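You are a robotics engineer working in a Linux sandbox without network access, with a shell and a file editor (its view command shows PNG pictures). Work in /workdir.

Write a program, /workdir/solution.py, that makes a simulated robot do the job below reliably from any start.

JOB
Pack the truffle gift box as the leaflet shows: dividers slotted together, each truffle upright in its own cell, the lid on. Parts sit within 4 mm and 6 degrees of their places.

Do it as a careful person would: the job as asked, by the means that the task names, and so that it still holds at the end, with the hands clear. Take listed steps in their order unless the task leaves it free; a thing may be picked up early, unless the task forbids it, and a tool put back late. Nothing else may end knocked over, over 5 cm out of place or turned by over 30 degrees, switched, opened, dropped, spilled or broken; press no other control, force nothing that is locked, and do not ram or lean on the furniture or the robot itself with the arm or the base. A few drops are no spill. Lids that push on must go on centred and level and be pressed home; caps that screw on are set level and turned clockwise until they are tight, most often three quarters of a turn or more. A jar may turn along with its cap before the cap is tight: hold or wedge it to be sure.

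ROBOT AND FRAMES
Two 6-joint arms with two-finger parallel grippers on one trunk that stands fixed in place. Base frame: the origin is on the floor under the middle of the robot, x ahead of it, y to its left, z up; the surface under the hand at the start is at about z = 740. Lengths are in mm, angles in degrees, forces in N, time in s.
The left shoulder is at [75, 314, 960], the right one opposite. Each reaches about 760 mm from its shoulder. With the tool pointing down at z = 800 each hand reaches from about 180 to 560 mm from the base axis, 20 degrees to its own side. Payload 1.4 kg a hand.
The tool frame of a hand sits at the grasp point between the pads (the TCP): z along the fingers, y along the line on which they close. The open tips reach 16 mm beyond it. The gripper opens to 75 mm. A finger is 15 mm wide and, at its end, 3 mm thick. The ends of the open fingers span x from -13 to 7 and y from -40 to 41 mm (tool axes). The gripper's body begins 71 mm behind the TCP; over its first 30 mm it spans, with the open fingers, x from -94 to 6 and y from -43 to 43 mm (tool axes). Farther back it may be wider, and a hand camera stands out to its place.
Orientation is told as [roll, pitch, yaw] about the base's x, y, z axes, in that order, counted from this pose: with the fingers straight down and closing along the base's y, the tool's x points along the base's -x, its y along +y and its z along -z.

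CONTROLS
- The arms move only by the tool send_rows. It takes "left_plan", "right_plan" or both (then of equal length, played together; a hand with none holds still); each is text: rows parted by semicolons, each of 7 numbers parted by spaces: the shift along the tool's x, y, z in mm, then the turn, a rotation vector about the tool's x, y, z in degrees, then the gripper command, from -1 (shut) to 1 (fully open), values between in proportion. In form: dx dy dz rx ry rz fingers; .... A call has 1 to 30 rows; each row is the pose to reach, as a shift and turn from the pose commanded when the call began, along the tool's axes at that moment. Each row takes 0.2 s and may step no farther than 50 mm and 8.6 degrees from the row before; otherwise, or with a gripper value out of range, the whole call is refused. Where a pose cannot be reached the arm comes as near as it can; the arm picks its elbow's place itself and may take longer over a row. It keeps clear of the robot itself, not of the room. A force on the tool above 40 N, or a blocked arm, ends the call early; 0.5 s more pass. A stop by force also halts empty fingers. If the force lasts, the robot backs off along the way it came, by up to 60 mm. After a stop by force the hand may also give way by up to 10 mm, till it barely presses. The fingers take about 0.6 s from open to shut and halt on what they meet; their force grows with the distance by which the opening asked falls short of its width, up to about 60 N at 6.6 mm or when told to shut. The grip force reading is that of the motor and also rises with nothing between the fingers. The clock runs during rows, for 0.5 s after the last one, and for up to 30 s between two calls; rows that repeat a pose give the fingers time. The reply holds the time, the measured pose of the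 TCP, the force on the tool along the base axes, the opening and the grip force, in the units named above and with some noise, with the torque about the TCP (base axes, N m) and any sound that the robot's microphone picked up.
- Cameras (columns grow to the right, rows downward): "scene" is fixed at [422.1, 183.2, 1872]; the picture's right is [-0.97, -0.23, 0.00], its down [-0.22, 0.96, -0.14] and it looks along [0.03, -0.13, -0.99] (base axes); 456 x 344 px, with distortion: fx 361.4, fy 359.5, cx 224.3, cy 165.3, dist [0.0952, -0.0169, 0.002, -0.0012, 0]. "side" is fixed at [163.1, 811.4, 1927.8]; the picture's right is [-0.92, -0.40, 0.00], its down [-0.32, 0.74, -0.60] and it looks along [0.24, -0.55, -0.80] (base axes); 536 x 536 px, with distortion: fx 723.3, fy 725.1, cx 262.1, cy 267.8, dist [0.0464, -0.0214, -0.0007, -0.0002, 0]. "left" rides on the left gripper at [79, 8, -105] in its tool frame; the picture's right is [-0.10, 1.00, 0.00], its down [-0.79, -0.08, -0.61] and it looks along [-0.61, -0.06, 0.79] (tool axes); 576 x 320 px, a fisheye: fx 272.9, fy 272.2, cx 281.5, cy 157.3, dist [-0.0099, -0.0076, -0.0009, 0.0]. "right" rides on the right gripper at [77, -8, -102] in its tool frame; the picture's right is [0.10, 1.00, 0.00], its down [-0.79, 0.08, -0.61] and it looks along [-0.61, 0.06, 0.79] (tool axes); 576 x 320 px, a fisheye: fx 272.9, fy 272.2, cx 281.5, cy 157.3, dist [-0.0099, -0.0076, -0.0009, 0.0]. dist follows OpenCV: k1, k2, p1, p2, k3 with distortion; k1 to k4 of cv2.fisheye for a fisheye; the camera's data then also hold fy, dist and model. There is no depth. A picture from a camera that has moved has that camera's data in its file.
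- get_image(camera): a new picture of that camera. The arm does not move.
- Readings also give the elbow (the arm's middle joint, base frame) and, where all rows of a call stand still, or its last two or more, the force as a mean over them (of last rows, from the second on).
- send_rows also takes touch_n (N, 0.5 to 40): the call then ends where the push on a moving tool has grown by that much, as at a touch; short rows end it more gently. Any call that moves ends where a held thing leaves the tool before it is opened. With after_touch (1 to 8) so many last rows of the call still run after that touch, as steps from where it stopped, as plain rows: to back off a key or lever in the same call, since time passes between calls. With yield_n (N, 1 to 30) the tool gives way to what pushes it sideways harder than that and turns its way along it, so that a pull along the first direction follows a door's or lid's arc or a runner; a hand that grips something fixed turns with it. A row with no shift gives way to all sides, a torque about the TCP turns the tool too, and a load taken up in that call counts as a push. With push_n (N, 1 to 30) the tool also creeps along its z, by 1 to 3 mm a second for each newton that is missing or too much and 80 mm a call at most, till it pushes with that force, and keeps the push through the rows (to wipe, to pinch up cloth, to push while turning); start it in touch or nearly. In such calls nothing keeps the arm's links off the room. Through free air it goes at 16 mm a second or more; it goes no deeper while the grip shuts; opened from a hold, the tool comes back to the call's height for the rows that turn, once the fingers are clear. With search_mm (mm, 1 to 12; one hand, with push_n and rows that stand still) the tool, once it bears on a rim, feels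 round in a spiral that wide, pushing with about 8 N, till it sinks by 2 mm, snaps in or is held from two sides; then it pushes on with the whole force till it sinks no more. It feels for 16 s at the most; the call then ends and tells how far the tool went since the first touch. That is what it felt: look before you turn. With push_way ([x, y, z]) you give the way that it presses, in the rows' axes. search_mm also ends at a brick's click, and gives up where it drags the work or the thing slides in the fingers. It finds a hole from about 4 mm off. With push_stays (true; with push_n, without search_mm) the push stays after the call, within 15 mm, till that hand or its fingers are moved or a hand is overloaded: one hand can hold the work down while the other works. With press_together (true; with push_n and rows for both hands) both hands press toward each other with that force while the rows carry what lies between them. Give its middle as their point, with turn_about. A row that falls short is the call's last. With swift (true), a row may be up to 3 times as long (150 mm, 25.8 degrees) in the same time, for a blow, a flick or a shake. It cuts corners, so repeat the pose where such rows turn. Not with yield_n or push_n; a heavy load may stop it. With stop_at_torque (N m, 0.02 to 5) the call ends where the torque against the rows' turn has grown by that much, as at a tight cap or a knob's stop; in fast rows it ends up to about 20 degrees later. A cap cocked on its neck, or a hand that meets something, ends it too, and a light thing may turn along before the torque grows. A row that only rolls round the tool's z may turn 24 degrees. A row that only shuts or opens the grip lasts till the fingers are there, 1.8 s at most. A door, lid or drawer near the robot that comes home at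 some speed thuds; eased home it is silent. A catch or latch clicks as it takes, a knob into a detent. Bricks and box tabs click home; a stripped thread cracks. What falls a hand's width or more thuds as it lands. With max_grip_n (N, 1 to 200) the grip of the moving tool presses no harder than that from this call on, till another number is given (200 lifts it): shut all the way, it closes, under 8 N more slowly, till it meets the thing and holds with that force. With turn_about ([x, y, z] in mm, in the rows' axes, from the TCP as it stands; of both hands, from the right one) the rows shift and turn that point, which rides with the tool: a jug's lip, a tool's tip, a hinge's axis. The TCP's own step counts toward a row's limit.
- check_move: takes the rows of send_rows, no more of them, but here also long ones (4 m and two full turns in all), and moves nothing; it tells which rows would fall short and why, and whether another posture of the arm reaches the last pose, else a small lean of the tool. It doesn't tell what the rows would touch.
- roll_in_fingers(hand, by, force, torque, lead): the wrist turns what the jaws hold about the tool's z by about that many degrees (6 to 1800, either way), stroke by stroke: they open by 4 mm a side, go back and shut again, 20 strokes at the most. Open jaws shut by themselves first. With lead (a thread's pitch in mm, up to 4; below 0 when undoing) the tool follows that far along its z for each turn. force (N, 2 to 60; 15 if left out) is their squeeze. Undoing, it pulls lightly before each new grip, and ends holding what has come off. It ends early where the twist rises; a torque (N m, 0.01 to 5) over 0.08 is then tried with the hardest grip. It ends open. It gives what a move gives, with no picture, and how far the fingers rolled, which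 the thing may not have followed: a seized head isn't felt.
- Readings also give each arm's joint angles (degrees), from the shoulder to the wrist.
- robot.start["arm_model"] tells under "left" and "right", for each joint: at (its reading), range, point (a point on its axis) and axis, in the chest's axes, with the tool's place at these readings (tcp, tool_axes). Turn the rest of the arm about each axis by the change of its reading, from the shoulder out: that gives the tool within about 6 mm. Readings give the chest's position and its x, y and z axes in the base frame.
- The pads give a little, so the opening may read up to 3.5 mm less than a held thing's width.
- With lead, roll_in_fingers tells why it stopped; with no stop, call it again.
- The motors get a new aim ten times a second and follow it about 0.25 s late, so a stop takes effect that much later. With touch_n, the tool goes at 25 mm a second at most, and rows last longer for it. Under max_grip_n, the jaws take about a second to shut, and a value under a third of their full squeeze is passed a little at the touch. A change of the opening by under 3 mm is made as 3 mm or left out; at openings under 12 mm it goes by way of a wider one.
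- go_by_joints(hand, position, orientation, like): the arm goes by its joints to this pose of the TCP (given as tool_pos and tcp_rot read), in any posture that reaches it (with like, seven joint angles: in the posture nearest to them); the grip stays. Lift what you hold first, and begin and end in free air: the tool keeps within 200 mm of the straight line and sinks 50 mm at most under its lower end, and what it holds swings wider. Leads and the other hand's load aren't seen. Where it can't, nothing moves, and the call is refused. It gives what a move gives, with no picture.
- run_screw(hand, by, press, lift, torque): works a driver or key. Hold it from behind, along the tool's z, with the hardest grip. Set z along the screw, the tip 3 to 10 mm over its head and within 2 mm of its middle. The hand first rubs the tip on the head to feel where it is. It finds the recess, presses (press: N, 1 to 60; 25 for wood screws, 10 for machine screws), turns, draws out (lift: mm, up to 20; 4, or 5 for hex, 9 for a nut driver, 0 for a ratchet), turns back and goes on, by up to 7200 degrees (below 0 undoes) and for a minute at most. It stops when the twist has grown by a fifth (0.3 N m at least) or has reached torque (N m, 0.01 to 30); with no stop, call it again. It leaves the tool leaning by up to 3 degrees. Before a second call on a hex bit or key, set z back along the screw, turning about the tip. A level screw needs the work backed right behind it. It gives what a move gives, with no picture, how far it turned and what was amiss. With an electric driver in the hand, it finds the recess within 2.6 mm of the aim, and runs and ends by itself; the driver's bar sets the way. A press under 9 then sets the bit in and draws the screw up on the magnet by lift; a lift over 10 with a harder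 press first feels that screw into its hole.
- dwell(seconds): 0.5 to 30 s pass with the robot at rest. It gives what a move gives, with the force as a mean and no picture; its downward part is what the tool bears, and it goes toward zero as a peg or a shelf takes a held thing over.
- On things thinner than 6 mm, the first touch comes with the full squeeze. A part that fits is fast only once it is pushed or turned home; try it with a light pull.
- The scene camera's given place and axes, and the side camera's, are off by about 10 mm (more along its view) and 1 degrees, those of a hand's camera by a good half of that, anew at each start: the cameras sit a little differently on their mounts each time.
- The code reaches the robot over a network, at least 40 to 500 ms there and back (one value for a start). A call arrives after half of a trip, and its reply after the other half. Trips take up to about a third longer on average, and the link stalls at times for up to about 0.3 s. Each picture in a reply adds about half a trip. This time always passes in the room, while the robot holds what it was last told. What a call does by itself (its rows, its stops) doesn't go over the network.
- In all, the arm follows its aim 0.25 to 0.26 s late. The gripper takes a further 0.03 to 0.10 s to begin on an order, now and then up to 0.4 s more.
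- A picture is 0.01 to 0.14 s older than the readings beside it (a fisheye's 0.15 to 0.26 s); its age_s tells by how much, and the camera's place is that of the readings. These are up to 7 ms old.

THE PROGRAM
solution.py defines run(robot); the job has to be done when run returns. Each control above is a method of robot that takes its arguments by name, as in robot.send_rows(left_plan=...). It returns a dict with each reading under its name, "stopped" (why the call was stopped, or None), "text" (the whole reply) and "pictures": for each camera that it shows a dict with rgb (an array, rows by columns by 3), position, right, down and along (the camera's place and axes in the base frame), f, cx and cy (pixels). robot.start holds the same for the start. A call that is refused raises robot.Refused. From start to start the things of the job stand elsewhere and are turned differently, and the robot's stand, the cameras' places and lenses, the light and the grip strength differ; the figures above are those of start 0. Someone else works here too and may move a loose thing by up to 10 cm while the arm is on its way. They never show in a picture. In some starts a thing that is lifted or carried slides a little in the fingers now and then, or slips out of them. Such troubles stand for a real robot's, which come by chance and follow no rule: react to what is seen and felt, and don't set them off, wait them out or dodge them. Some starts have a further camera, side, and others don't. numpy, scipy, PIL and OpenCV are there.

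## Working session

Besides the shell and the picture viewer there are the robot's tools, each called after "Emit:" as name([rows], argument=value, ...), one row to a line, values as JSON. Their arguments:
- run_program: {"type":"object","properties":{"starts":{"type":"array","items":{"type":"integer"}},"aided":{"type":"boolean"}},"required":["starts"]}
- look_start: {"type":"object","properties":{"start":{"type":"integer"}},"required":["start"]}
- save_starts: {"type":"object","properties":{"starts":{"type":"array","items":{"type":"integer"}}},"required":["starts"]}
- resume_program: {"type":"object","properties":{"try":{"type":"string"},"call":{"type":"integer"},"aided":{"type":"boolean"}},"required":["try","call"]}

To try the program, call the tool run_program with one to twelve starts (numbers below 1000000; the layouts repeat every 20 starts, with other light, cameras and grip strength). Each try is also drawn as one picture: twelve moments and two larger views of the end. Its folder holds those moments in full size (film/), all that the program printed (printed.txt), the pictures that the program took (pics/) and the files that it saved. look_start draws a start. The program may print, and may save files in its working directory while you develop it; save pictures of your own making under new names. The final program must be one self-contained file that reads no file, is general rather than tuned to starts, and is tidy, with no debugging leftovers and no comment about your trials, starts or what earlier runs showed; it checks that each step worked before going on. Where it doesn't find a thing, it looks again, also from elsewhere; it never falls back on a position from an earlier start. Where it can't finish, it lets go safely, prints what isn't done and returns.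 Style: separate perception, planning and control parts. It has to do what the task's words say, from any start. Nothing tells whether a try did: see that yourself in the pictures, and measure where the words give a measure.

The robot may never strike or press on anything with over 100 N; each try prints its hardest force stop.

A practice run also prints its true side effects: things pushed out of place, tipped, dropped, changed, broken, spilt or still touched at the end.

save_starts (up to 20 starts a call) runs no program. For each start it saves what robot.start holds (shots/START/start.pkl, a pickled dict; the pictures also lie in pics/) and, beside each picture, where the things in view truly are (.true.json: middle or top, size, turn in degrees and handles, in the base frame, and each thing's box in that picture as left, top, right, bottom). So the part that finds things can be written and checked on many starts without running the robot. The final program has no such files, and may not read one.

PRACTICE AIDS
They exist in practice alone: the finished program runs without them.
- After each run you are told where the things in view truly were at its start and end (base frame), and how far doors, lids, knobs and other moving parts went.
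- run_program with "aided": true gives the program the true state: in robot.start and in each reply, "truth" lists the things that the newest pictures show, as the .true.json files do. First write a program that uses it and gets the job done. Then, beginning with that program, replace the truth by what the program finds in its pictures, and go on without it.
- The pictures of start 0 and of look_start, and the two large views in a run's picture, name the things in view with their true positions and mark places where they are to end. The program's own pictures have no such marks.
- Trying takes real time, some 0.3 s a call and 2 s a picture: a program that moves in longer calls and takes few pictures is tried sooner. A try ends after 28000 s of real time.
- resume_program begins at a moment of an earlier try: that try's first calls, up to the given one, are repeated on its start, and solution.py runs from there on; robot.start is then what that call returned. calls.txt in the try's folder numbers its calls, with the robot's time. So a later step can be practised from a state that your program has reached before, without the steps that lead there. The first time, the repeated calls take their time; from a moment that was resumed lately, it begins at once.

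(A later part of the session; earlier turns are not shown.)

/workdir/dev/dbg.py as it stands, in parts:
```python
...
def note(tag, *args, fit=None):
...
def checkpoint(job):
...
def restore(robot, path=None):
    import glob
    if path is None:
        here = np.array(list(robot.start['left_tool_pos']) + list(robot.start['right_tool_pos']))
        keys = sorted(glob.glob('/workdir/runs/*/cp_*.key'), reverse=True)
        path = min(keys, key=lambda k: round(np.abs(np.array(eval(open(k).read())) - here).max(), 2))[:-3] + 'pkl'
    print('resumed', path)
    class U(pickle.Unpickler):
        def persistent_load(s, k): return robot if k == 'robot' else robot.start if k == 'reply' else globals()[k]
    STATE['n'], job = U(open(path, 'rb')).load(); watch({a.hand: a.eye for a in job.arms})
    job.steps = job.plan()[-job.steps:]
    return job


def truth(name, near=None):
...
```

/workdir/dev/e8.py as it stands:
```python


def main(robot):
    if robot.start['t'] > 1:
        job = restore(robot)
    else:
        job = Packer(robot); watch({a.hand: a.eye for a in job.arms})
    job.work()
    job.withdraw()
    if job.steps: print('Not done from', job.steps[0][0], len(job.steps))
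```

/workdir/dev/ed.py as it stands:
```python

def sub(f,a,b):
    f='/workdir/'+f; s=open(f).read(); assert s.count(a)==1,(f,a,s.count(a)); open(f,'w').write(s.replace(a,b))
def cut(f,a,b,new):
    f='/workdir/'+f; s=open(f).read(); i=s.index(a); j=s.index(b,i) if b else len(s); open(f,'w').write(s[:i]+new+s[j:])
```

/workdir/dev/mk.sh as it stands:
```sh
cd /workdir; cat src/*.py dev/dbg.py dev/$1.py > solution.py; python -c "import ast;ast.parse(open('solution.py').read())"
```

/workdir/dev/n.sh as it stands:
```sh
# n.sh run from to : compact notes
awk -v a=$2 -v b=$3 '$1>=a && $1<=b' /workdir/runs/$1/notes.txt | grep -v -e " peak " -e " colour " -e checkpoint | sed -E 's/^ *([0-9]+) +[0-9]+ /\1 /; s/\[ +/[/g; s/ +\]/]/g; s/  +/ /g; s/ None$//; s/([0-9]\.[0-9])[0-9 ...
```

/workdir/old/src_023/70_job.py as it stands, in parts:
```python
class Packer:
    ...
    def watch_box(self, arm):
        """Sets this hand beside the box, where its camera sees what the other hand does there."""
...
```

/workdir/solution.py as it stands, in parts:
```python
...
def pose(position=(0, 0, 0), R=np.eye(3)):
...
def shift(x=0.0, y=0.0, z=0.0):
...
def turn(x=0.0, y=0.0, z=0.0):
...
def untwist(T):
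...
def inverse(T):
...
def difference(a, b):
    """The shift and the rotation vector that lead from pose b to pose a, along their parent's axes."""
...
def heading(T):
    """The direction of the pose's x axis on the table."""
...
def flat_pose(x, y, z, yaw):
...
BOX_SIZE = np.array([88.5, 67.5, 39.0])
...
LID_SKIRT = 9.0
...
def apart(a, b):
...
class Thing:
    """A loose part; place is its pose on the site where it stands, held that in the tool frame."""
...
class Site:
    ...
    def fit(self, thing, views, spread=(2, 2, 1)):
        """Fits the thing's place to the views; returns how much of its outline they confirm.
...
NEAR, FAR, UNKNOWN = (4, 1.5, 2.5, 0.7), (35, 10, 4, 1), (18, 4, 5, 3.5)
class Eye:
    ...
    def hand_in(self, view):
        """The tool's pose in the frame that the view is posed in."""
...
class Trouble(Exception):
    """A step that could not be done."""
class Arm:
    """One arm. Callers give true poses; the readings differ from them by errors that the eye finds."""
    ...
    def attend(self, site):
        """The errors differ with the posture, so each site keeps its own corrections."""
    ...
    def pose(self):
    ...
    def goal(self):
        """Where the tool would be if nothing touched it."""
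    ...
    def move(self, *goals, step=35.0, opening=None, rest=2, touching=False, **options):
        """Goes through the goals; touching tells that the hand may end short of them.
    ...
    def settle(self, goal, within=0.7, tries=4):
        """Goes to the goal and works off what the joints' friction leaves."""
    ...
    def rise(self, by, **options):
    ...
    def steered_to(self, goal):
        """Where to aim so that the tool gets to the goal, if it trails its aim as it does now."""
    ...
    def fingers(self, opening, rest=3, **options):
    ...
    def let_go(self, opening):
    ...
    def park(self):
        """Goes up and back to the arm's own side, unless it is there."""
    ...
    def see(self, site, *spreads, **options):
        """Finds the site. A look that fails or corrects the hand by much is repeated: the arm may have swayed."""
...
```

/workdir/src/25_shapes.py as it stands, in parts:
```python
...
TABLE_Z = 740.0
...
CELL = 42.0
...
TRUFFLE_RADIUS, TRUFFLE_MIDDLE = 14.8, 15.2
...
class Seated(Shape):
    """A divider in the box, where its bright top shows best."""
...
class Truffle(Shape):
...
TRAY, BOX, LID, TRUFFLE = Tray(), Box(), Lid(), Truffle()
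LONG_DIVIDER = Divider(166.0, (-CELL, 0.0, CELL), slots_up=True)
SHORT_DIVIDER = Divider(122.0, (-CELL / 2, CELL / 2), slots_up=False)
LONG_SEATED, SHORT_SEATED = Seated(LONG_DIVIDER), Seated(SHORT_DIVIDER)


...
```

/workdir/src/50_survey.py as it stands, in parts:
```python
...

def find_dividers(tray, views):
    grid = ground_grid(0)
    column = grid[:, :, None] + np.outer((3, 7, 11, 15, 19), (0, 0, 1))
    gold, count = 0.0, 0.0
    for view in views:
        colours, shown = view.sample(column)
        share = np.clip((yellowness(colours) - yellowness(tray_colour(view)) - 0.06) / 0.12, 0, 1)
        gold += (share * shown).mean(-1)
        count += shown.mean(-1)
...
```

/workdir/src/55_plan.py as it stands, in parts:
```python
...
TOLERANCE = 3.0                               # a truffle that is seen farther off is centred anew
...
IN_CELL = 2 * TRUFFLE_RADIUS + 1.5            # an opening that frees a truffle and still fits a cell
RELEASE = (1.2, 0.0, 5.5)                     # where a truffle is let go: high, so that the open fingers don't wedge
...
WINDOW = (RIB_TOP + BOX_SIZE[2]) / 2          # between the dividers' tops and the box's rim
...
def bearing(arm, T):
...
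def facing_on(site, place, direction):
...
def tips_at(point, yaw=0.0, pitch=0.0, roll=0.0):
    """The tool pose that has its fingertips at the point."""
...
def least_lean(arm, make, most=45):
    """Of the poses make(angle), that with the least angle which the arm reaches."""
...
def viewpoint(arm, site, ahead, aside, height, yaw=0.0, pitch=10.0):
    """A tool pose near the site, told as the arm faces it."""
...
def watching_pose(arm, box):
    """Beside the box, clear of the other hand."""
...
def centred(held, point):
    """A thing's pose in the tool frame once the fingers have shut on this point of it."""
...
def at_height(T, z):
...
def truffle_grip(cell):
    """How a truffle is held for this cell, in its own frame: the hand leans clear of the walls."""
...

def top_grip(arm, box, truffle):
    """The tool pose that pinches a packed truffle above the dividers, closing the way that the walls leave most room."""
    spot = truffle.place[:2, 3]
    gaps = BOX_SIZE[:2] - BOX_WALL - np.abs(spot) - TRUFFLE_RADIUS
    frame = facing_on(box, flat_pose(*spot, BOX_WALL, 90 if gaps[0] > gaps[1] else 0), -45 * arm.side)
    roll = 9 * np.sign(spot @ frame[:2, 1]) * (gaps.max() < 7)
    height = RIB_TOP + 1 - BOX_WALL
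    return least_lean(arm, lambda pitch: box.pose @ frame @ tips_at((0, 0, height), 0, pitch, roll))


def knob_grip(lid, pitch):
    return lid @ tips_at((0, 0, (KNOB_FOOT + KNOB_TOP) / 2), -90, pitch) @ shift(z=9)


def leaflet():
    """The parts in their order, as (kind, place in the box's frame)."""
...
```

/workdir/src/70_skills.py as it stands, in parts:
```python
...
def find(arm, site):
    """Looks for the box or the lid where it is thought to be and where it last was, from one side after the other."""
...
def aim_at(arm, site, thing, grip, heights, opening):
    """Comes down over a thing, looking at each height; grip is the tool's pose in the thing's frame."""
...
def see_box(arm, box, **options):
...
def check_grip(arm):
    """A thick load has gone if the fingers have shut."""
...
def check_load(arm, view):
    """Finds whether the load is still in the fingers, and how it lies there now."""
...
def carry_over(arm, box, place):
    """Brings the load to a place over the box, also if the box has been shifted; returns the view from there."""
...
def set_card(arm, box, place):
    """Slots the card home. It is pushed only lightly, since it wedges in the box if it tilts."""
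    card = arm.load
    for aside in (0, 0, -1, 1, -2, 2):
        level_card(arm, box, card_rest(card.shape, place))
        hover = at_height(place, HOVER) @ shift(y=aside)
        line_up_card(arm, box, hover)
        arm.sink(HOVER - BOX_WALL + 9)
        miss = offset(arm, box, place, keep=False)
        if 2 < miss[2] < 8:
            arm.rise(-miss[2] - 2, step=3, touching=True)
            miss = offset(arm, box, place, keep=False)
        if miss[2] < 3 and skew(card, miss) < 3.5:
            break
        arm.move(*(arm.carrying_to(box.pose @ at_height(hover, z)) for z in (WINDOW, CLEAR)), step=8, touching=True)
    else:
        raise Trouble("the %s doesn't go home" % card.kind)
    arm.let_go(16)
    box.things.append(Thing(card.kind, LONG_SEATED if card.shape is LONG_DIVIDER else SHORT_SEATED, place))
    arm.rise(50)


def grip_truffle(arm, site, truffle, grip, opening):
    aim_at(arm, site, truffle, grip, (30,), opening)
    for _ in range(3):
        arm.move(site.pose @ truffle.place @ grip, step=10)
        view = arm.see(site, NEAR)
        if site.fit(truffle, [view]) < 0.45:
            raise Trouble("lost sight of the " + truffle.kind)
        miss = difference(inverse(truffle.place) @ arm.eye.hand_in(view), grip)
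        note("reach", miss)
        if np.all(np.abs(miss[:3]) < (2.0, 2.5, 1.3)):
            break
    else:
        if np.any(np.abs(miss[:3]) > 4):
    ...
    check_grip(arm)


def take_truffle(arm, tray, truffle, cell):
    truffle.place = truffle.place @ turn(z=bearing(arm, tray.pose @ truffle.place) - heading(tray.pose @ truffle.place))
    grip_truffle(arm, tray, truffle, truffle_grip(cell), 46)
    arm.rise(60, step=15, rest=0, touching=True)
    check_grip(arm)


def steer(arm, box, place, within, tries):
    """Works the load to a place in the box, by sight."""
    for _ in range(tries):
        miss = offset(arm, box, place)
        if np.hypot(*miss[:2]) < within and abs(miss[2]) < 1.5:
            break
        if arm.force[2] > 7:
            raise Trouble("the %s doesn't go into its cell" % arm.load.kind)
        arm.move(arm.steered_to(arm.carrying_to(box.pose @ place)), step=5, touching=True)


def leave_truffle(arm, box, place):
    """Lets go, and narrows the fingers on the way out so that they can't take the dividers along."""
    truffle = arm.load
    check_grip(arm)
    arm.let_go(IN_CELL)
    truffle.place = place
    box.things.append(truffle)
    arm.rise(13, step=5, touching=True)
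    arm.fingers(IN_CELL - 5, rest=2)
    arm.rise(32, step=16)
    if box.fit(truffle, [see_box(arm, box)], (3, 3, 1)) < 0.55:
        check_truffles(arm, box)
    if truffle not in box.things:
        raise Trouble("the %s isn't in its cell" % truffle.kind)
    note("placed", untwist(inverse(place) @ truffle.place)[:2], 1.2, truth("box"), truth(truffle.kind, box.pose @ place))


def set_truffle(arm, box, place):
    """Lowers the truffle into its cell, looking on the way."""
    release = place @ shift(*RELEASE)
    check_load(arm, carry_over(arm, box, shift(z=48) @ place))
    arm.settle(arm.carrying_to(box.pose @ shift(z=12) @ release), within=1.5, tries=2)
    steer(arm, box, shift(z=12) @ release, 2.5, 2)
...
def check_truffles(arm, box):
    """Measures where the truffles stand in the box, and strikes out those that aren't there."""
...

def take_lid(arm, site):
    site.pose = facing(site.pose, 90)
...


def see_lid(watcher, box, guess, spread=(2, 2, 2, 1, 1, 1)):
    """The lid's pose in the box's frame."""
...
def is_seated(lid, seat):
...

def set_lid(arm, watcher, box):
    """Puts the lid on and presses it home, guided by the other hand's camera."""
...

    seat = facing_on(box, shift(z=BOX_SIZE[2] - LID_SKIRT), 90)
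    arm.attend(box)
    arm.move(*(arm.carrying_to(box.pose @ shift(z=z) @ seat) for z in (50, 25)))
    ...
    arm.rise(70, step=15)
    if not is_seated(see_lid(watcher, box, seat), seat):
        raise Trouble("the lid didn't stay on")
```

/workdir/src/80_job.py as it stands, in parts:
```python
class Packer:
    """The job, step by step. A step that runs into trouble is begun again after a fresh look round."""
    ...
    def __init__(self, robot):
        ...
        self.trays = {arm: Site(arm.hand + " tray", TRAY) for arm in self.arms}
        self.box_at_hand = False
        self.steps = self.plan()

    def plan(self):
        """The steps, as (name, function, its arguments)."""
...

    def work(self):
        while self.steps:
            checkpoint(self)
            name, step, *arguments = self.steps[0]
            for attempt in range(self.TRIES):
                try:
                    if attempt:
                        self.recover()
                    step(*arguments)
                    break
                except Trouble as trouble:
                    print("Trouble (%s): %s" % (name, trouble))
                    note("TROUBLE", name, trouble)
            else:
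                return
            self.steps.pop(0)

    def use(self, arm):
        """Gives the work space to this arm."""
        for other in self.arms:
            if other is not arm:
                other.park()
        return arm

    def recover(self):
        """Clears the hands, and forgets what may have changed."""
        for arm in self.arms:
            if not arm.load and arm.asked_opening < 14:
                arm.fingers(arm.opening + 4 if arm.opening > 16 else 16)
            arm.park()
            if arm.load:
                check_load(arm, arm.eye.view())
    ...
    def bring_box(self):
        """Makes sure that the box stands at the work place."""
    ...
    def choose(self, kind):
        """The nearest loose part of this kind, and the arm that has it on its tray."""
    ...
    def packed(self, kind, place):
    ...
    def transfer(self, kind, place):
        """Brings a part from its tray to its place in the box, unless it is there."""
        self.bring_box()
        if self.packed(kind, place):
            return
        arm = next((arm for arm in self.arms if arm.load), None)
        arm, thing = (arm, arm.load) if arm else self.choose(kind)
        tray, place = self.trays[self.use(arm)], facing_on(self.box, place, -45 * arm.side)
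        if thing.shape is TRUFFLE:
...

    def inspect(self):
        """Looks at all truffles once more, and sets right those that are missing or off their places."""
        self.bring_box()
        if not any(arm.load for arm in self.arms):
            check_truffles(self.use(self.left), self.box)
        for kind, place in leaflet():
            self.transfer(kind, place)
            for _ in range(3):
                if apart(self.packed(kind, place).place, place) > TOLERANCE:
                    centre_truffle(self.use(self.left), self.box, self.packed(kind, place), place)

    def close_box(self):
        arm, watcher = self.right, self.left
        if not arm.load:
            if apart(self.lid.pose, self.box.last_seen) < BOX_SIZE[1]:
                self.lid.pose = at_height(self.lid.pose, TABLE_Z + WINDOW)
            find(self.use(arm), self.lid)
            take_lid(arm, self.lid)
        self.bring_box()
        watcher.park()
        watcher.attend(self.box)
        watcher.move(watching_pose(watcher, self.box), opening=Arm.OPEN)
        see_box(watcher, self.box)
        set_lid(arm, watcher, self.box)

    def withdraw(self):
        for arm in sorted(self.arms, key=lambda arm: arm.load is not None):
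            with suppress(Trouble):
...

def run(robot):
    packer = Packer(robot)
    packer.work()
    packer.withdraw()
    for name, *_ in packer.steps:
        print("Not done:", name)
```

View /tmp/a.png

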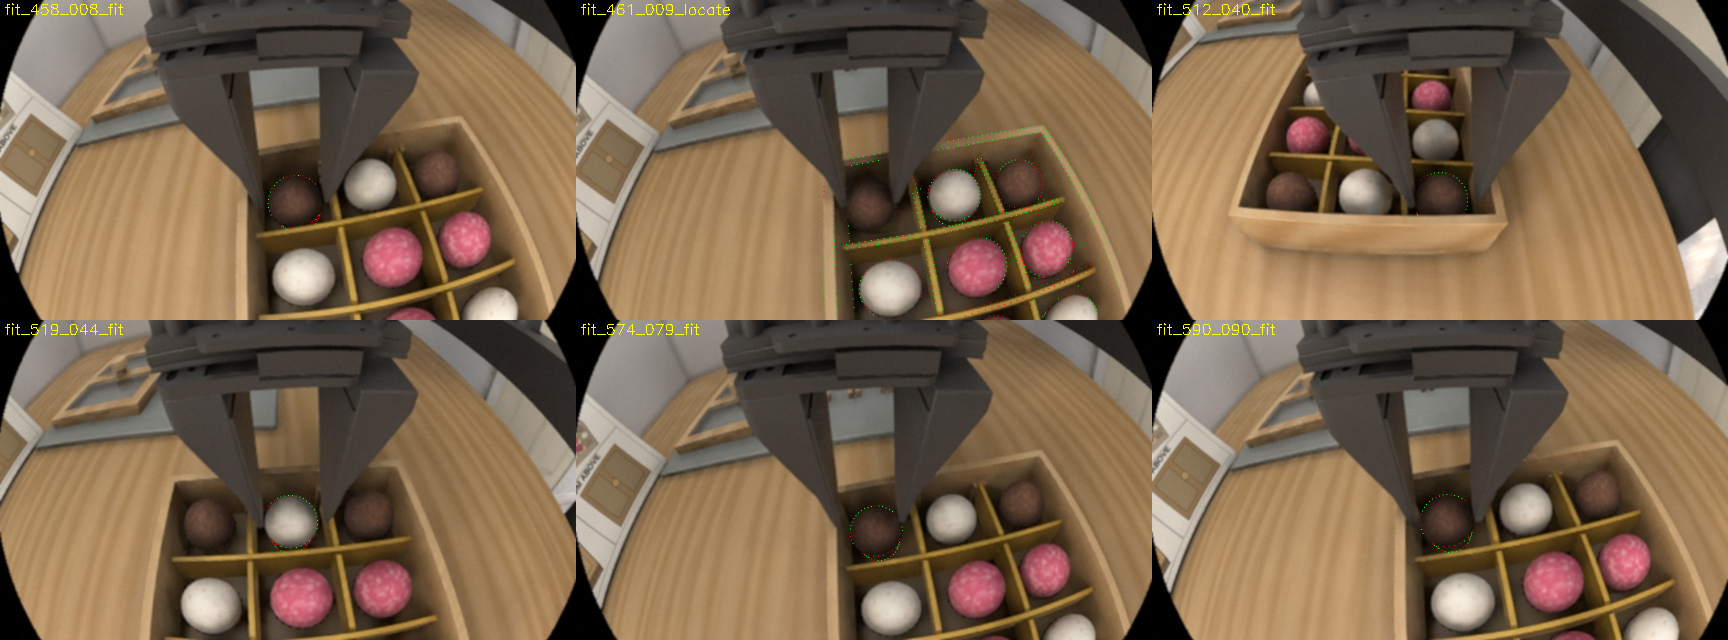

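```bash
cd /workdir; cat > /tmp/p3.py <<'E'
exec(open('/workdir/dev/ed.py').read())
cut('src/55_plan.py','def top_grip(','def knob_grip(','''def centring_pinch(arm, box, truffle, cell):
    """The tool pose, in the box's frame, and the opening at which the closing fingers push a truffle to its cell's middle.

    They close along the larger part of its offset, and stay as high on its top as that offset needs.
    """
    off = truffle.place[:2, 3] - cell[:2, 3]
    frame = facing_on(box, flat_pose(*cell[:3, 3], 90 if abs(off[0]) > abs(off[1]) else 0), -45 * arm.side)
    along, across = off @ frame[:2, :2]
    outward = cell[:2, 3] @ frame[:2, 1]
    roll = 5 * np.sign(outward) * (abs(outward) > 0.75 * CELL)
    half = np.clip(IN_CELL / 2 - 1 - abs(across), 9, 11.3)
    middle, height = Truffle.CENTRE + (along / 2, 0, 0), np.sqrt(TRUFFLE_RADIUS ** 2 - half ** 2)
    tool = least_lean(arm, lambda pitch: box.pose @ frame @ tips_at(middle, 0, pitch, roll) @ shift(z=-height))
    return inverse(box.pose) @ tool, 2 * half - 2


''')
cut('src/70_skills.py','def grip_truffle(','def take_lid(','''def take_truffle(arm, tray, truffle, cell):
    grip = truffle_grip(cell)
    truffle.place = truffle.place @ turn(z=bearing(arm, tray.pose @ truffle.place) - heading(tray.pose @ truffle.place))
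    aim_at(arm, tray, truffle, grip, (30,), 46)
    for _ in range(3):
        arm.move(tray.pose @ truffle.place @ grip, step=10)
        view = arm.see(tray, NEAR)
        if tray.fit(truffle, [view]) < 0.45:
            raise Trouble("lost sight of the " + truffle.kind)
        miss = difference(inverse(truffle.place) @ arm.eye.hand_in(view), grip)
        note("reach", miss)
        if np.all(np.abs(miss[:3]) < (2.0, 2.5, 1.3)):
            break
    else:
        if np.any(np.abs(miss[:3]) > 4):
            raise Trouble("can't get at the " + truffle.kind)
    truffle.held = centred(inverse(arm.eye.hand_in(view)) @ truffle.place, Truffle.CENTRE)
    arm.grip(tray, truffle, 4)
    arm.rise(60, step=15, rest=0, touching=True)
    check_grip(arm)


def steer(arm, box, tool, within, tries):
    """Works the tool to a pose in the box's frame, by sight."""
    for _ in range(tries):
        miss = difference(arm.eye.hand_in(see_box(arm, box)), tool)
        note("steer", miss)
        if np.hypot(*miss[:2]) < within and -2.5 < miss[2] < 1.3:
            break
        if arm.force[2] > 6:
            raise Trouble("the %s hand doesn't get into the cell" % arm.hand)
        arm.move(arm.steered_to(box.pose @ tool), step=5, touching=True)


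def enter_cell(arm, box, tool):
    """Lowers the tool to a pose in the box's frame, with a stop above the dividers."""
    arm.settle(box.pose @ shift(z=12) @ tool, within=1.5, tries=2)
    steer(arm, box, shift(z=12) @ tool, 2.0, 2)
    arm.move(arm.steered_to(box.pose @ tool), step=6, touching=True)
    steer(arm, box, tool, 1.1, 3)


def set_truffle(arm, box, place):
    """Stands the truffle in its cell. The fingers narrow on their way out, so that they can't take the dividers along."""
    truffle = arm.load
    check_load(arm, carry_over(arm, box, shift(z=48) @ place))
    enter_cell(arm, box, place @ shift(*RELEASE) @ inverse(truffle.held))
    check_grip(arm)
    arm.let_go(IN_CELL)
    truffle.place = place
    box.things.append(truffle)
    arm.rise(13, step=5, touching=True)
    arm.fingers(IN_CELL - 5, rest=2)
    arm.rise(32, step=16)
    if box.fit(truffle, [see_box(arm, box)], (3, 3, 1)) < 0.55:
        check_truffles(box, look_into(arm, box))
    if truffle not in box.things:
        raise Trouble("the %s isn't in its cell" % truffle.kind)
    note("placed", untwist(inverse(place) @ truffle.place)[:2], 1.2, truth("box"), truth(truffle.kind, box.pose @ place))


def centre_truffle(arm, box, truffle, cell):
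    tool, opening = centring_pinch(arm, box, truffle, cell)
    arm.attend(box)
    arm.move(at_height(arm.goal, max(arm.goal[2, 3], TABLE_Z + 80)), box.pose @ shift(z=40) @ tool, opening=IN_CELL)
    see_box(arm, box)
    enter_cell(arm, box, tool)
    arm.fingers(opening, rest=5, max_grip_n=3)
    arm.fingers(opening + 7)
    arm.rise(40, step=10)
    before = truffle.place
    box.fit(truffle, [see_box(arm, box)], (3, 3, 1))
    note("centred", before[:2, 3] - cell[:2, 3], truffle.place[:2, 3] - cell[:2, 3], truth(truffle.kind, box.pose @ cell))


def look_into(arm, box):
    """Views of the box from two sides."""
    views = []
    arm.attend(box)
    for ahead, aside, yaw in ((-20, 45, -30), (-20, -45, 30)):
        arm.move(viewpoint(arm, box, ahead, aside, 100, yaw), opening=Arm.OPEN)
        views.append(see_box(arm, box))
    return views


''')
sub('src/50_survey.py','def find_dividers(','''def check_truffles(box, views):
    """Measures where the truffles stand in the box, and strikes out those that aren't there."""
    box.things = [thing for thing in box.things if thing.shape is not TRUFFLE or box.fit(thing, views, (3, 3, 1)) > 0.35]


def find_packed(box, views, kind, place):
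    """Adds a part to the box's list if it shows at its place there."""
    thing = Thing(kind, SEATED.get(kind, TRUFFLE), place)
    if box.fit(thing, views, (3, 3, 1) if thing.shape is TRUFFLE else (0.5, 1, 0.5)) > 0.5:
        box.things.append(thing)


def find_dividers(''')
sub('src/25_shapes.py','LONG_SEATED, SHORT_SEATED = Seated(LONG_DIVIDER), Seated(SHORT_DIVIDER)','''LONG_SEATED, SHORT_SEATED = Seated(LONG_DIVIDER), Seated(SHORT_DIVIDER)
SEATED = {"long divider": LONG_SEATED, "short divider": SHORT_SEATED}''')
sub('src/70_skills.py','Thing(card.kind, LONG_SEATED if card.shape is LONG_DIVIDER else SHORT_SEATED, place)','Thing(card.kind, SEATED[card.kind], place)')
cut('src/80_job.py','    def work(self)','    def use(self','''    def work(self):
        """Goes through the steps, and returns the names of those that aren't done."""
        undone = []
        while self.steps:
            checkpoint(self)
            name, step, *arguments = self.steps[0]
            if not any(self.attempt(name, step, arguments) for _ in range(self.TRIES)):
                if self.carrier or step not in (self.tidy, self.inspect):
                    break
                undone.append(name)
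            self.steps.pop(0)
        return undone + [name for name, *_ in self.steps]

    def attempt(self, name, step, arguments):
        try:
            if self.troubled:
                self.recover()
            step(*arguments)
            self.troubled = False
        except Trouble as trouble:
            print("Trouble (%s): %s" % (name, trouble))
            note("TROUBLE", name, trouble)
            self.troubled = True
        return not self.troubled

    @property
    def carrier(self):
        """The arm that holds something, if any."""
        return next((arm for arm in self.arms if arm.load), None)

''')
sub('src/80_job.py','        self.box_at_hand = False\n        self.steps','        self.box_at_hand = self.troubled = False\n        self.steps')
sub('src/80_job.py','''        if self.packed(kind, place):
            return
        arm = next((arm for arm in self.arms if arm.load), None)
        arm, thing = (arm, arm.load) if arm else self.choose(kind)
''','''        if self.troubled and not self.carrier and not self.packed(kind, place):
            find_packed(self.box, look_into(self.use(self.left), self.box), kind, place)
        if self.packed(kind, place):
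            return
        arm, thing = (self.carrier, self.carrier.load) if self.carrier else self.choose(kind)
''')
cut('src/80_job.py','    def inspect(','    def close_box(','''    def inspect(self):
        """Looks at all truffles once more, and sets right those that are missing or off their places."""
        for _ in range(4):
            self.bring_box()
            for kind, place in leaflet():
                self.transfer(kind, place)
            check_truffles(self.box, look_into(self.use(self.left), self.box))
            parts = [(self.packed(kind, place), place) for kind, place in leaflet()]
            askew = [(thing, place) for thing, place in parts if thing and apart(thing.place, place) > TOLERANCE]
            note("inspect", *["%+.1f,%+.1f" % tuple(t.place[:2, 3] - p[:2, 3]) if t else None for t, p in parts[5:]])
            if not askew and all(thing for thing, _ in parts):
                return
            for truffle, cell in askew:
                centre_truffle(self.left, self.box, truffle, cell)
        raise Trouble("a truffle stays off its place")

''')
cut('src/80_job.py','def run(robot)',None,'''def run(robot):
    packer = Packer(robot)
    undone = packer.work()
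    packer.withdraw()
    for name in undone:
        print("Not done:", name)
''')
sub('dev/dbg.py',"    job.steps = job.plan()[-job.steps:]\n","    job.steps = job.plan()[-job.steps:]; job.troubled = False\n")
E
python /tmp/p3.py; cat > dev/e10.py <<'E'


def errors(job):
    note('ERR', *['%+.1f,%+.1f' % tuple(job.packed(k, p).place[:2, 3] - p[:2, 3]) if job.packed(k, p) else None for k, p in leaflet()[5:]])


def main(robot):
    job = restore(robot)
    arm, box = job.use(job.left), job.box
    check_truffles(box, look_into(arm, box)); errors(job)
    offs = [(4, 0), (0, 4), (0, -4), (-4, 0), (4.5, 0), (0, 5), (0, 4), (0, 5), (5, 0), (0, 0), (-5, 0), (0, 0)]
    for (kind, place), off in zip(leaflet()[5:], offs):
        if any(off):
            t = job.packed(kind, place)
            try:
                t.place = pose(place[:3, 3] - np.r_[off, 0] * 0.1)
                tool, opening = centring_pinch(arm, box, t, place)
                tool = shift(*off) @ tool
                arm.move(box.pose @ shift(z=40) @ tool, opening=27)
                see_box(arm, box)
                arm.move(box.pose @ shift(z=14) @ shift(*-np.array(off)) @ tool)
                arm.move(box.pose @ shift(z=1) @ shift(*-np.array(off)) @ tool, step=5)
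                see_box(arm, box)
                arm.move(arm.steered_to(box.pose @ shift(*np.array(off) * 0.3) @ tool), step=2, touching=True, opening=22, max_grip_n=3)
                arm.fingers(27); arm.rise(50)
            except Trouble as e:
                note('TROUBLE', e); arm.rise(50, touching=True)
    check_truffles(box, look_into(arm, box)); errors(job)
    job.steps = [("check the truffles", job.inspect)]
    job.work()
E
sh dev/mk.sh e10; python dev/names.py solution.py
```

```text
undefined []
unused ['MOVES', 'report', 'run']
unused members []
```

Emit:
resume_program(try="025_start104", call=448, aided=true)

```text
start 104: the program ran to its end; ended at 986 s after 169 calls; force stops 0; side effects: none; picture: runs/027_start104/film.png
truly, at the start (base frame, mm): gift box middle [569.0, 76.0, 759.0], turned -87.0 degrees; long divider middle [658.0, 350.0, 759.0], turned -90.0 degrees; long divider middle [698.0, 350.0, 759.0], turned -90.0 degrees; short divider middle [448.0, -275.0, 759.0], turned -90.0 degrees; short divider middle [483.0, -275.0, 759.0], turned -90.0 degrees; short divider middle [518.0, -275.0, 759.0], turned -90.0 degrees; carob truffle middle [468.0, 437.0, 763.0], turned -90.0 degrees; carob truffle middle [468.0, 379.0, 763.0], turned -90.0 degrees; carob truffle middle [468.0, 321.0, 763.0], turned -90.0 degrees; carob truffle middle [468.0, 263.0, 763.0], turned -90.0 degrees; coconut truffle middle [528.0, 437.0, 763.0], turned -90.0 degrees; coconut truffle middle [528.0, 379.0, 763.0], turned -90.0 degrees; coconut truffle middle [528.0, 321.0, 763.0], turned -90.0 degrees; coconut truffle middle [528.0, 263.0, 763.0], turned -90.0 degrees; raspberry truffle middle [588.0, 437.0, 763.0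], turned -90.0 degrees; raspberry truffle middle [588.0, 379.0, 763.0], turned -90.0 degrees
truly, at the end (base frame, mm): gift box middle [412.0, 21.0, 759.0], turned -86.0 degrees; long divider middle [433.0, 22.0, 756.0], turned -86.0 degrees; long divider middle [391.0, 20.0, 756.0], turned -86.0 degrees; short divider middle [412.0, 20.0, 756.0], turned -177.0 degrees; short divider middle [415.0, -21.0, 756.0], turned -177.0 degrees; short divider middle [409.0, 63.0, 756.0], turned -178.0 degrees; carob truffle middle [367.0, 82.0, 760.0], turned -116.0 degrees; carob truffle middle [374.0, -45.0, 760.0], turned -101.0 degrees; carob truffle middle [450.0, 88.0, 760.0], turned -95.0 degrees; carob truffle middle [459.0, -42.0, 760.0], turned -81.0 degrees; coconut truffle middle [371.0, 40.0, 760.0], turned -110.0 degrees; coconut truffle middle [455.0, 5.0, 760.0], turned -101.0 degrees; coconut truffle middle [409.0, 83.0, 760.0], turned 171.0 degrees; coconut truffle middle [416.0, -43.0, 760.0], turned -167.0 degrees; raspberry truffle middle [373.0, -2.0, 760.0], turned -102.0 degrees; raspberry truffle middle [451.0, 46.0, 760.0], turned -101.0 degrees
resumed /workdir/runs/025_start104/cp_04.pkl
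Trouble (check the truffles): the left arm was stopped: stopped in row 6 (left hand): the held thing left the tool; the commanded pose is now the measured one
```

```bash
cd /workdir; grep -e ERR -e TROUBLE -e centred -e inspect -e steer runs/027_start104/notes.txt | sed -E 's/ +/ /g' | cut -c1-150; n=$(grep "TROUBLE check" runs/027_start104/notes.txt | awk '{print $1}'); sh dev/n.sh 027_start104 $((n-3)) $n 140
```

```text
 452 9 ERR -0.8,-1.0 -1.7,-1.6 -0.9,+1.1 -1.0,+0.7 +1.4,-0.5 +0.2,-0.2 -1.8,-0.9 -1.3,+1.2 +0.4,-1.4 +2.4,+0.3 -2.1,-0.5 -1.1,+1.2
 530 148 TROUBLE the left arm was stopped: stopped in row 5 (left hand): the held thing left the tool; the commanded pose is now the measured one
 535 158 ERR +2.9,-0.5 -1.8,+2.5 -0.6,-0.8 -1.8,+0.8 +2.9,-1.0 +0.1,+4.3 -1.6,+3.5 -1.4,+1.6 +1.9,-1.7 +2.3,+0.1 -3.6,-0.7 -1.2,+1.3
 539 166 inspect +2.8,-0.2 -2.0,+2.6 -0.4,-1.0 -2.0,+0.7 +3.0,-1.1 +0.1,+4.5 -1.5,+3.6 -1.4,+1.7 +2.2,-1.6 +2.2,+0.2 -3.5,-0.6 -1.3,+1.1
 544 176 steer [-1.26 -0.77 -0.44 -0.04 0.18 0.22]
 546 178 steer [-0.57 0.04 0.96 -0.07 -0.12 -0.33]
 550 187 centred [-1.99 2.58] [-2.47 0.57] [(450, 88, 760, -95, 0)]
 555 195 steer [-0.46 -0.11 1.3 -0.07 0.03 -0.14]
 557 198 steer [ 0.69 0.98 -0.25 -0.01 -0.05 -0.09]
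 559 201 steer [ 0.55 -0.77 -2.76 -0.19 -0.39 0.24]
 561 205 steer [ 1.15 0.37 2.07 -0. -0.3 0.27]
 563 207 steer [-0.12 -0.7 0.27 -0.21 -0.09 0.02]
 567 215 centred [ 2.99 -1.08] [ 0.55 -1.04] [(416, -43, 760, -167, 0)]
 572 222 steer [-0.78 1.62 0.3 0. -0.11 0. ]
 574 225 steer [-1.77 0.46 0.65 -0. -0.16 -0.04]
 576 227 steer [-0.95 0.25 -0.93 -0.04 -0.09 -0.07]
 580 237 centred [0.05 4.47] [0.17 1.51] [(409, 83, 760, 171, 0)]
 585 242 steer [-1.55 1.32 0.81 -0.05 -0.21 0.4 ]
 587 245 steer [-1.82 1.18 -1.71 -0.17 0.05 0.37]
 590 250 steer [-0.72 -1.52 -0.44 0.02 0.24 -0.3 ]
 592 255 steer [ 1.63 0.76 1.24 0.22 -0.04 -0.25]
 594 259 steer [ 0.08 -0.59 -1.94 -0.24 0.12 -0.13]
 598 270 centred [-1.55 3.57] [-2.2 -0.23] [(455, 5, 760, -101, 0)]
 603 278 steer [ 0.59 1.72 2.59 0.39 -0.25 0.17]
 605 280 steer [-0.52 0.24 0.1 0.04 -0.06 0.18]
 607 283 steer [-0.31 0.77 2.63 0.01 -0.09 0.16]
 609 286 steer [-0.79 0.38 -1.71 -0.38 0.11 -0.03]
 610 290 TROUBLE check the truffles the left arm was stopped: stopped in row 6 (left hand): the held thing left the tool; the commanded pose is now th
 617 303 inspect +2.6,-0.6 -2.2,+0.1 +0.1,-0.7 -1.8,+0.7 +0.6,-0.9 +0.2,+1.5 -2.3,-0.2 -1.3,+1.7 +2.2,-1.6 +2.2,+0.2 -2.5,-1.1 -1.3,+1.2
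607 locate left box 0.7 [-0.0 -0.1 0.0 0.3 -0.0 0.0]
607 steer [-0.3 0.7 2.6 0.0 -0.0 0.1]
608 move left [450.9 39.4 785.0] [0.9 -0.7 2.5 -0.0 0.0 0.1] [2.6 -2.4 1.1] 31.70
609 locate left box 0.7 [1.3 -1.1 -0.1 -0.2 -0.0 0.0]
609 steer [-0.7 0.3 -1.7 -0.3 0.1 -0.0]
610 move left [450.1 39.5 785.8] [0.1 -0.6 3.6 0.0 0.1 0.0] [-0.3 0.3 2.7] 20.2 stopped in row 6 (left hand): the held thing left the tool; 
610 TROUBLE check the truffles the left arm was stopped: stopped in row 6 (left hand): the held thing left the tool; the commanded pose is n
```

```bash
cd /workdir; cat > /tmp/p4.py <<'E'
exec(open('/workdir/dev/ed.py').read())
sub('src/70_skills.py','''    arm.fingers(opening, rest=5, max_grip_n=3)
''','''    with suppress(Trouble):   # the fingers may ride over its top, which is told as a loss
        arm.fingers(opening, rest=5, max_grip_n=3)
''')
sub('src/55_plan.py','2 * half - 2\n','2 * half - 1.5\n')
sub('src/55_plan.py','''def knob_grip(''','''def lid_seat(box):
    return facing_on(box, shift(z=BOX_SIZE[2] - LID_SKIRT), 90)


def knob_grip(''')
sub('src/70_skills.py','    seat = facing_on(box, shift(z=BOX_SIZE[2] - LID_SKIRT), 90)\n','    seat = lid_seat(box)\n')
sub('src/70_skills.py','''def see_lid(''','''def watch_box(arm, box):
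    arm.park()
    arm.attend(box)
    arm.move(watching_pose(arm, box), opening=Arm.OPEN)


def see_lid(''')
sub('src/70_skills.py','''def set_lid(''','''def is_closed(watcher, box):
    with suppress(Trouble):
        return is_seated(see_lid(watcher, box, lid_seat(box)), lid_seat(box))
    return False


def set_lid(''')
sub('src/70_skills.py','    if not is_seated(see_lid(watcher, box, seat), seat):\n','    if not is_closed(watcher, box):\n')
cut('src/80_job.py','    def close_box(','    def withdraw(','''    def close_box(self):
        arm, watcher = self.right, self.left
        if not arm.load:
            if apart(self.lid.pose, self.box.last_seen) < BOX_SIZE[1]:
                self.box.pose, self.lid.pose = self.box.last_seen, at_height(self.lid.pose, TABLE_Z + WINDOW)
                watch_box(watcher, self.box)
                if is_closed(watcher, self.box):
                    return
            find(self.use(arm), self.lid)
            take_lid(arm, self.lid)
        self.bring_box()
        watch_box(watcher, self.box)
        see_box(watcher, self.box)
        set_lid(arm, watcher, self.box)

''')
sub('dev/e8.py',"    job.work()\n","    undone = job.work()\n")
sub('dev/e8.py',"    if job.steps: print('Not done from', job.steps[0][0], len(job.steps))","    if undone: print('Not done from', undone[0], len(undone))")
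E
python /tmp/p4.py; sh dev/mk.sh e8; python dev/names.py solution.py
```

```text
undefined []
unused ['MOVES', 'report', 'run']
unused members []
```

Emit:
run_program(starts=[106,109,110,112], aided=true)

```text
start 106: the program ran to its end; ended at 920 s after 606 calls; force stops 0; side effects: none; picture: runs/028_start106/film.png
truly, at the start (base frame, mm): gift box middle [566.0, -10.0, 759.0], turned -113.0 degrees; long divider middle [658.0, 350.0, 759.0], turned -90.0 degrees; long divider middle [698.0, 350.0, 759.0], turned -90.0 degrees; short divider middle [448.0, -275.0, 759.0], turned -90.0 degrees; short divider middle [483.0, -275.0, 759.0], turned -90.0 degrees; short divider middle [518.0, -275.0, 759.0], turned -90.0 degrees; carob truffle middle [468.0, 437.0, 763.0], turned -90.0 degrees; carob truffle middle [468.0, 379.0, 763.0], turned -90.0 degrees; carob truffle middle [468.0, 321.0, 763.0], turned -90.0 degrees; carob truffle middle [468.0, 263.0, 763.0], turned -90.0 degrees; coconut truffle middle [528.0, 437.0, 763.0], turned -90.0 degrees; coconut truffle middle [528.0, 379.0, 763.0], turned -90.0 degrees; coconut truffle middle [528.0, 321.0, 763.0], turned -90.0 degrees; coconut truffle middle [528.0, 263.0, 763.0], turned -90.0 degrees; raspberry truffle middle [588.0, 437.0, 763.0], turned -90.0 degrees; raspberry truffle middle [588.0, 379.0, 763.0], turned -90.0 degrees
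truly, at the end (base frame, mm): gift box middle [416.0, 11.0, 759.0], turned -89.0 degrees; long divider middle [395.0, 10.0, 756.0], turned -89.0 degrees; long divider middle [437.0, 11.0, 756.0], turned -89.0 degrees; short divider middle [416.0, 10.0, 756.0], turned -179.0 degrees; short divider middle [415.0, 53.0, 756.0], turned -180.0 degrees; short divider middle [417.0, -32.0, 756.0], turned -179.0 degrees; carob truffle middle [458.0, -53.0, 760.0], turned -122.0 degrees; carob truffle middle [456.0, 75.0, 760.0], turned -111.0 degrees; carob truffle middle [376.0, -53.0, 760.0], turned -101.0 degrees; carob truffle middle [373.0, 74.0, 760.0], turned -89.0 degrees; coconut truffle middle [457.0, -9.0, 760.0], turned -116.0 degrees; coconut truffle middle [374.0, 30.0, 760.0], turned -107.0 degrees; coconut truffle middle [416.0, -51.0, 760.0], turned 172.0 degrees; coconut truffle middle [414.0, 74.0, 760.0], turned -178.0 degrees; raspberry truffle middle [457.0, 32.0, 760.0], turned -113.0 degrees; raspberry truffle middle [375.0, -11.0, 760.0], turned -105.0 degrees
Trouble (place a long divider): the left hand came down on something

start 109: the program ran to its end; ended at 190 s after 111 calls; force stops 0; side effects: none; picture: runs/028_start109/film.png
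truly, at the start (base frame, mm): gift box middle [569.0, 27.0, 759.0], turned -61.0 degrees; long divider middle [658.0, 350.0, 759.0], turned -90.0 degrees; long divider middle [698.0, 350.0, 759.0], turned -90.0 degrees; short divider middle [448.0, -275.0, 759.0], turned -90.0 degrees; short divider middle [483.0, -275.0, 759.0], turned -90.0 degrees; short divider middle [518.0, -275.0, 759.0], turned -90.0 degrees; carob truffle middle [468.0, 437.0, 763.0], turned -90.0 degrees; carob truffle middle [468.0, 379.0, 763.0], turned -90.0 degrees; carob truffle middle [468.0, 321.0, 763.0], turned -90.0 degrees; carob truffle middle [468.0, 263.0, 763.0], turned -90.0 degrees; coconut truffle middle [528.0, 437.0, 763.0], turned -90.0 degrees; coconut truffle middle [528.0, 379.0, 763.0], turned -90.0 degrees; coconut truffle middle [528.0, 321.0, 763.0], turned -90.0 degrees; coconut truffle middle [528.0, 263.0, 763.0], turned -90.0 degrees; raspberry truffle middle [588.0, 437.0, 763.0], turned -90.0 degrees; raspberry truffle middle [588.0, 379.0, 763.0], turned -90.0 degrees
truly, at the end (base frame, mm): gift box middle [370.0, -14.0, 759.0], turned -86.0 degrees; long divider middle [543.0, 346.0, 759.0], turned -91.0 degrees; long divider middle [583.0, 346.0, 759.0], turned -91.0 degrees; short divider middle [448.0, -275.0, 759.0], turned -90.0 degrees; short divider middle [483.0, -275.0, 759.0], turned -90.0 degrees; short divider middle [518.0, -275.0, 759.0], turned -90.0 degrees; carob truffle middle [355.0, 438.0, 763.0], turned -91.0 degrees; carob truffle middle [354.0, 380.0, 763.0], turned -91.0 degrees; carob truffle middle [353.0, 322.0, 763.0], turned -91.0 degrees; carob truffle middle [352.0, 264.0, 763.0], turned -91.0 degrees; coconut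 truffle middle [415.0, 437.0, 763.0], turned -91.0 degrees; coconut truffle middle [414.0, 379.0, 763.0], turned -91.0 degrees; coconut truffle middle [413.0, 320.0, 763.0], turned -91.0 degrees; coconut truffle middle [412.0, 262.0, 763.0], turned -91.0 degrees; raspberry truffle middle [475.0, 435.0, 763.0], turned -91.0 degrees; raspberry truffle middle [474.0, 377.0, 763.0], turned -91.0 degrees
Trouble (place a long divider): the box has moved
Trouble (place a long divider): the box has moved
Trouble (place a long divider): the box has moved
Trouble (place a long divider): the box has moved
Trouble (place a long divider): the box has moved
Not done from place a long divider 21

start 110: the program ran to its end; ended at 767 s after 561 calls; force stops 0; side effects: none; picture: runs/028_start110/film.png
truly, at the start (base frame, mm): gift box middle [564.0, 57.0, 759.0], turned -99.0 degrees; long divider middle [658.0, 350.0, 759.0], turned -90.0 degrees; long divider middle [698.0, 350.0, 759.0], turned -90.0 degrees; short divider middle [448.0, -275.0, 759.0], turned -90.0 degrees; short divider middle [483.0, -275.0, 759.0], turned -90.0 degrees; short divider middle [518.0, -275.0, 759.0], turned -90.0 degrees; carob truffle middle [468.0, 437.0, 763.0], turned -90.0 degrees; carob truffle middle [468.0, 379.0, 763.0], turned -90.0 degrees; carob truffle middle [468.0, 321.0, 763.0], turned -90.0 degrees; carob truffle middle [468.0, 263.0, 763.0], turned -90.0 degrees; coconut truffle middle [528.0, 437.0, 763.0], turned -90.0 degrees; coconut truffle middle [528.0, 379.0, 763.0], turned -90.0 degrees; coconut truffle middle [528.0, 321.0, 763.0], turned -90.0 degrees; coconut truffle middle [528.0, 263.0, 763.0], turned -90.0 degrees; raspberry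 truffle middle [588.0, 437.0, 763.0], turned -90.0 degrees; raspberry truffle middle [588.0, 379.0, 763.0], turned -90.0 degrees
truly, at the end (base frame, mm): gift box middle [404.0, 14.0, 759.0], turned -91.0 degrees; long divider middle [384.0, 15.0, 756.0], turned -91.0 degrees; long divider middle [426.0, 13.0, 756.0], turned -91.0 degrees; short divider middle [405.0, 14.0, 756.0], turned 179.0 degrees; short divider middle [406.0, 56.0, 756.0], turned 179.0 degrees; short divider middle [404.0, -29.0, 756.0], turned 179.0 degrees; carob truffle middle [445.0, -51.0, 760.0], turned -120.0 degrees; carob truffle middle [447.0, 76.0, 760.0], turned -110.0 degrees; carob truffle middle [363.0, -49.0, 760.0], turned -98.0 degrees; carob truffle middle [364.0, 77.0, 760.0], turned -87.0 degrees; coconut truffle middle [444.0, -9.0, 760.0], turned -115.0 degrees; coconut truffle middle [363.0, 36.0, 760.0], turned -106.0 degrees; coconut truffle middle [403.0, -50.0, 760.0], turned 173.0 degrees; coconut truffle middle [406.0, 77.0, 760.0], turned -177.0 degrees; raspberry truffle middle [445.0, 35.0, 760.0], turned -111.0 degrees; raspberry truffle middle [363.0, -6.0, 760.0], turned -105.0 degrees

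start 112: the program ran to its end; ended at 1003 s after 685 calls; force stops 0; side effects: none; picture: runs/028_start112/film.png
truly, at the start (base frame, mm): gift box middle [570.0, 30.0, 759.0], turned -72.0 degrees; long divider middle [658.0, 350.0, 759.0], turned -90.0 degrees; long divider middle [698.0, 350.0, 759.0], turned -90.0 degrees; short divider middle [448.0, -275.0, 759.0], turned -90.0 degrees; short divider middle [483.0, -275.0, 759.0], turned -90.0 degrees; short divider middle [518.0, -275.0, 759.0], turned -90.0 degrees; carob truffle middle [468.0, 437.0, 763.0], turned -90.0 degrees; carob truffle middle [468.0, 379.0, 763.0], turned -90.0 degrees; carob truffle middle [468.0, 321.0, 763.0], turned -90.0 degrees; carob truffle middle [468.0, 263.0, 763.0], turned -90.0 degrees; coconut truffle middle [528.0, 437.0, 763.0], turned -90.0 degrees; coconut truffle middle [528.0, 379.0, 763.0], turned -90.0 degrees; coconut truffle middle [528.0, 321.0, 763.0], turned -90.0 degrees; coconut truffle middle [528.0, 263.0, 763.0], turned -90.0 degrees; raspberry truffle middle [588.0, 437.0, 763.0], turned -90.0 degrees; raspberry truffle middle [588.0, 379.0, 763.0], turned -90.0 degrees
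truly, at the end (base frame, mm): gift box middle [419.0, 17.0, 759.0], turned -88.0 degrees; long divider middle [440.0, 17.0, 756.0], turned -88.0 degrees; long divider middle [398.0, 17.0, 756.0], turned -88.0 degrees; short divider middle [419.0, 16.0, 756.0], turned -179.0 degrees; short divider middle [421.0, -26.0, 756.0], turned -179.0 degrees; short divider middle [418.0, 59.0, 756.0], turned -179.0 degrees; carob truffle middle [380.0, 81.0, 762.0], turned -120.0 degrees; carob truffle middle [378.0, -48.0, 760.0], turned -101.0 degrees; carob truffle middle [395.0, 144.0, 754.0], turned 78.0 degrees; carob truffle middle [461.0, -44.0, 760.0], turned -79.0 degrees; coconut truffle middle [381.0, 39.0, 762.0], turned -119.0 degrees; coconut truffle middle [460.0, -1.0, 760.0], turned -106.0 degrees; coconut truffle middle [423.0, 76.0, 762.0], turned 173.0 degrees; coconut truffle middle [421.0, -46.0, 760.0], turned -175.0 degrees; raspberry truffle middle [377.0, -5.0, 760.0], turned -113.0 degrees; raspberry truffle middle [461.0, 37.0, 760.0], turned -106.0 degrees
Trouble (place a carob): the left arm was stopped: stopped in row 10 (left hand): the held thing left the tool; the commanded pose is now the measured one
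Trouble (check the truffles): a truffle stays off its place
Trouble (put the lid on): the right arm was stopped: stopped in row 4 (right hand): the held thing left the tool; the commanded pose is now the measured one
```

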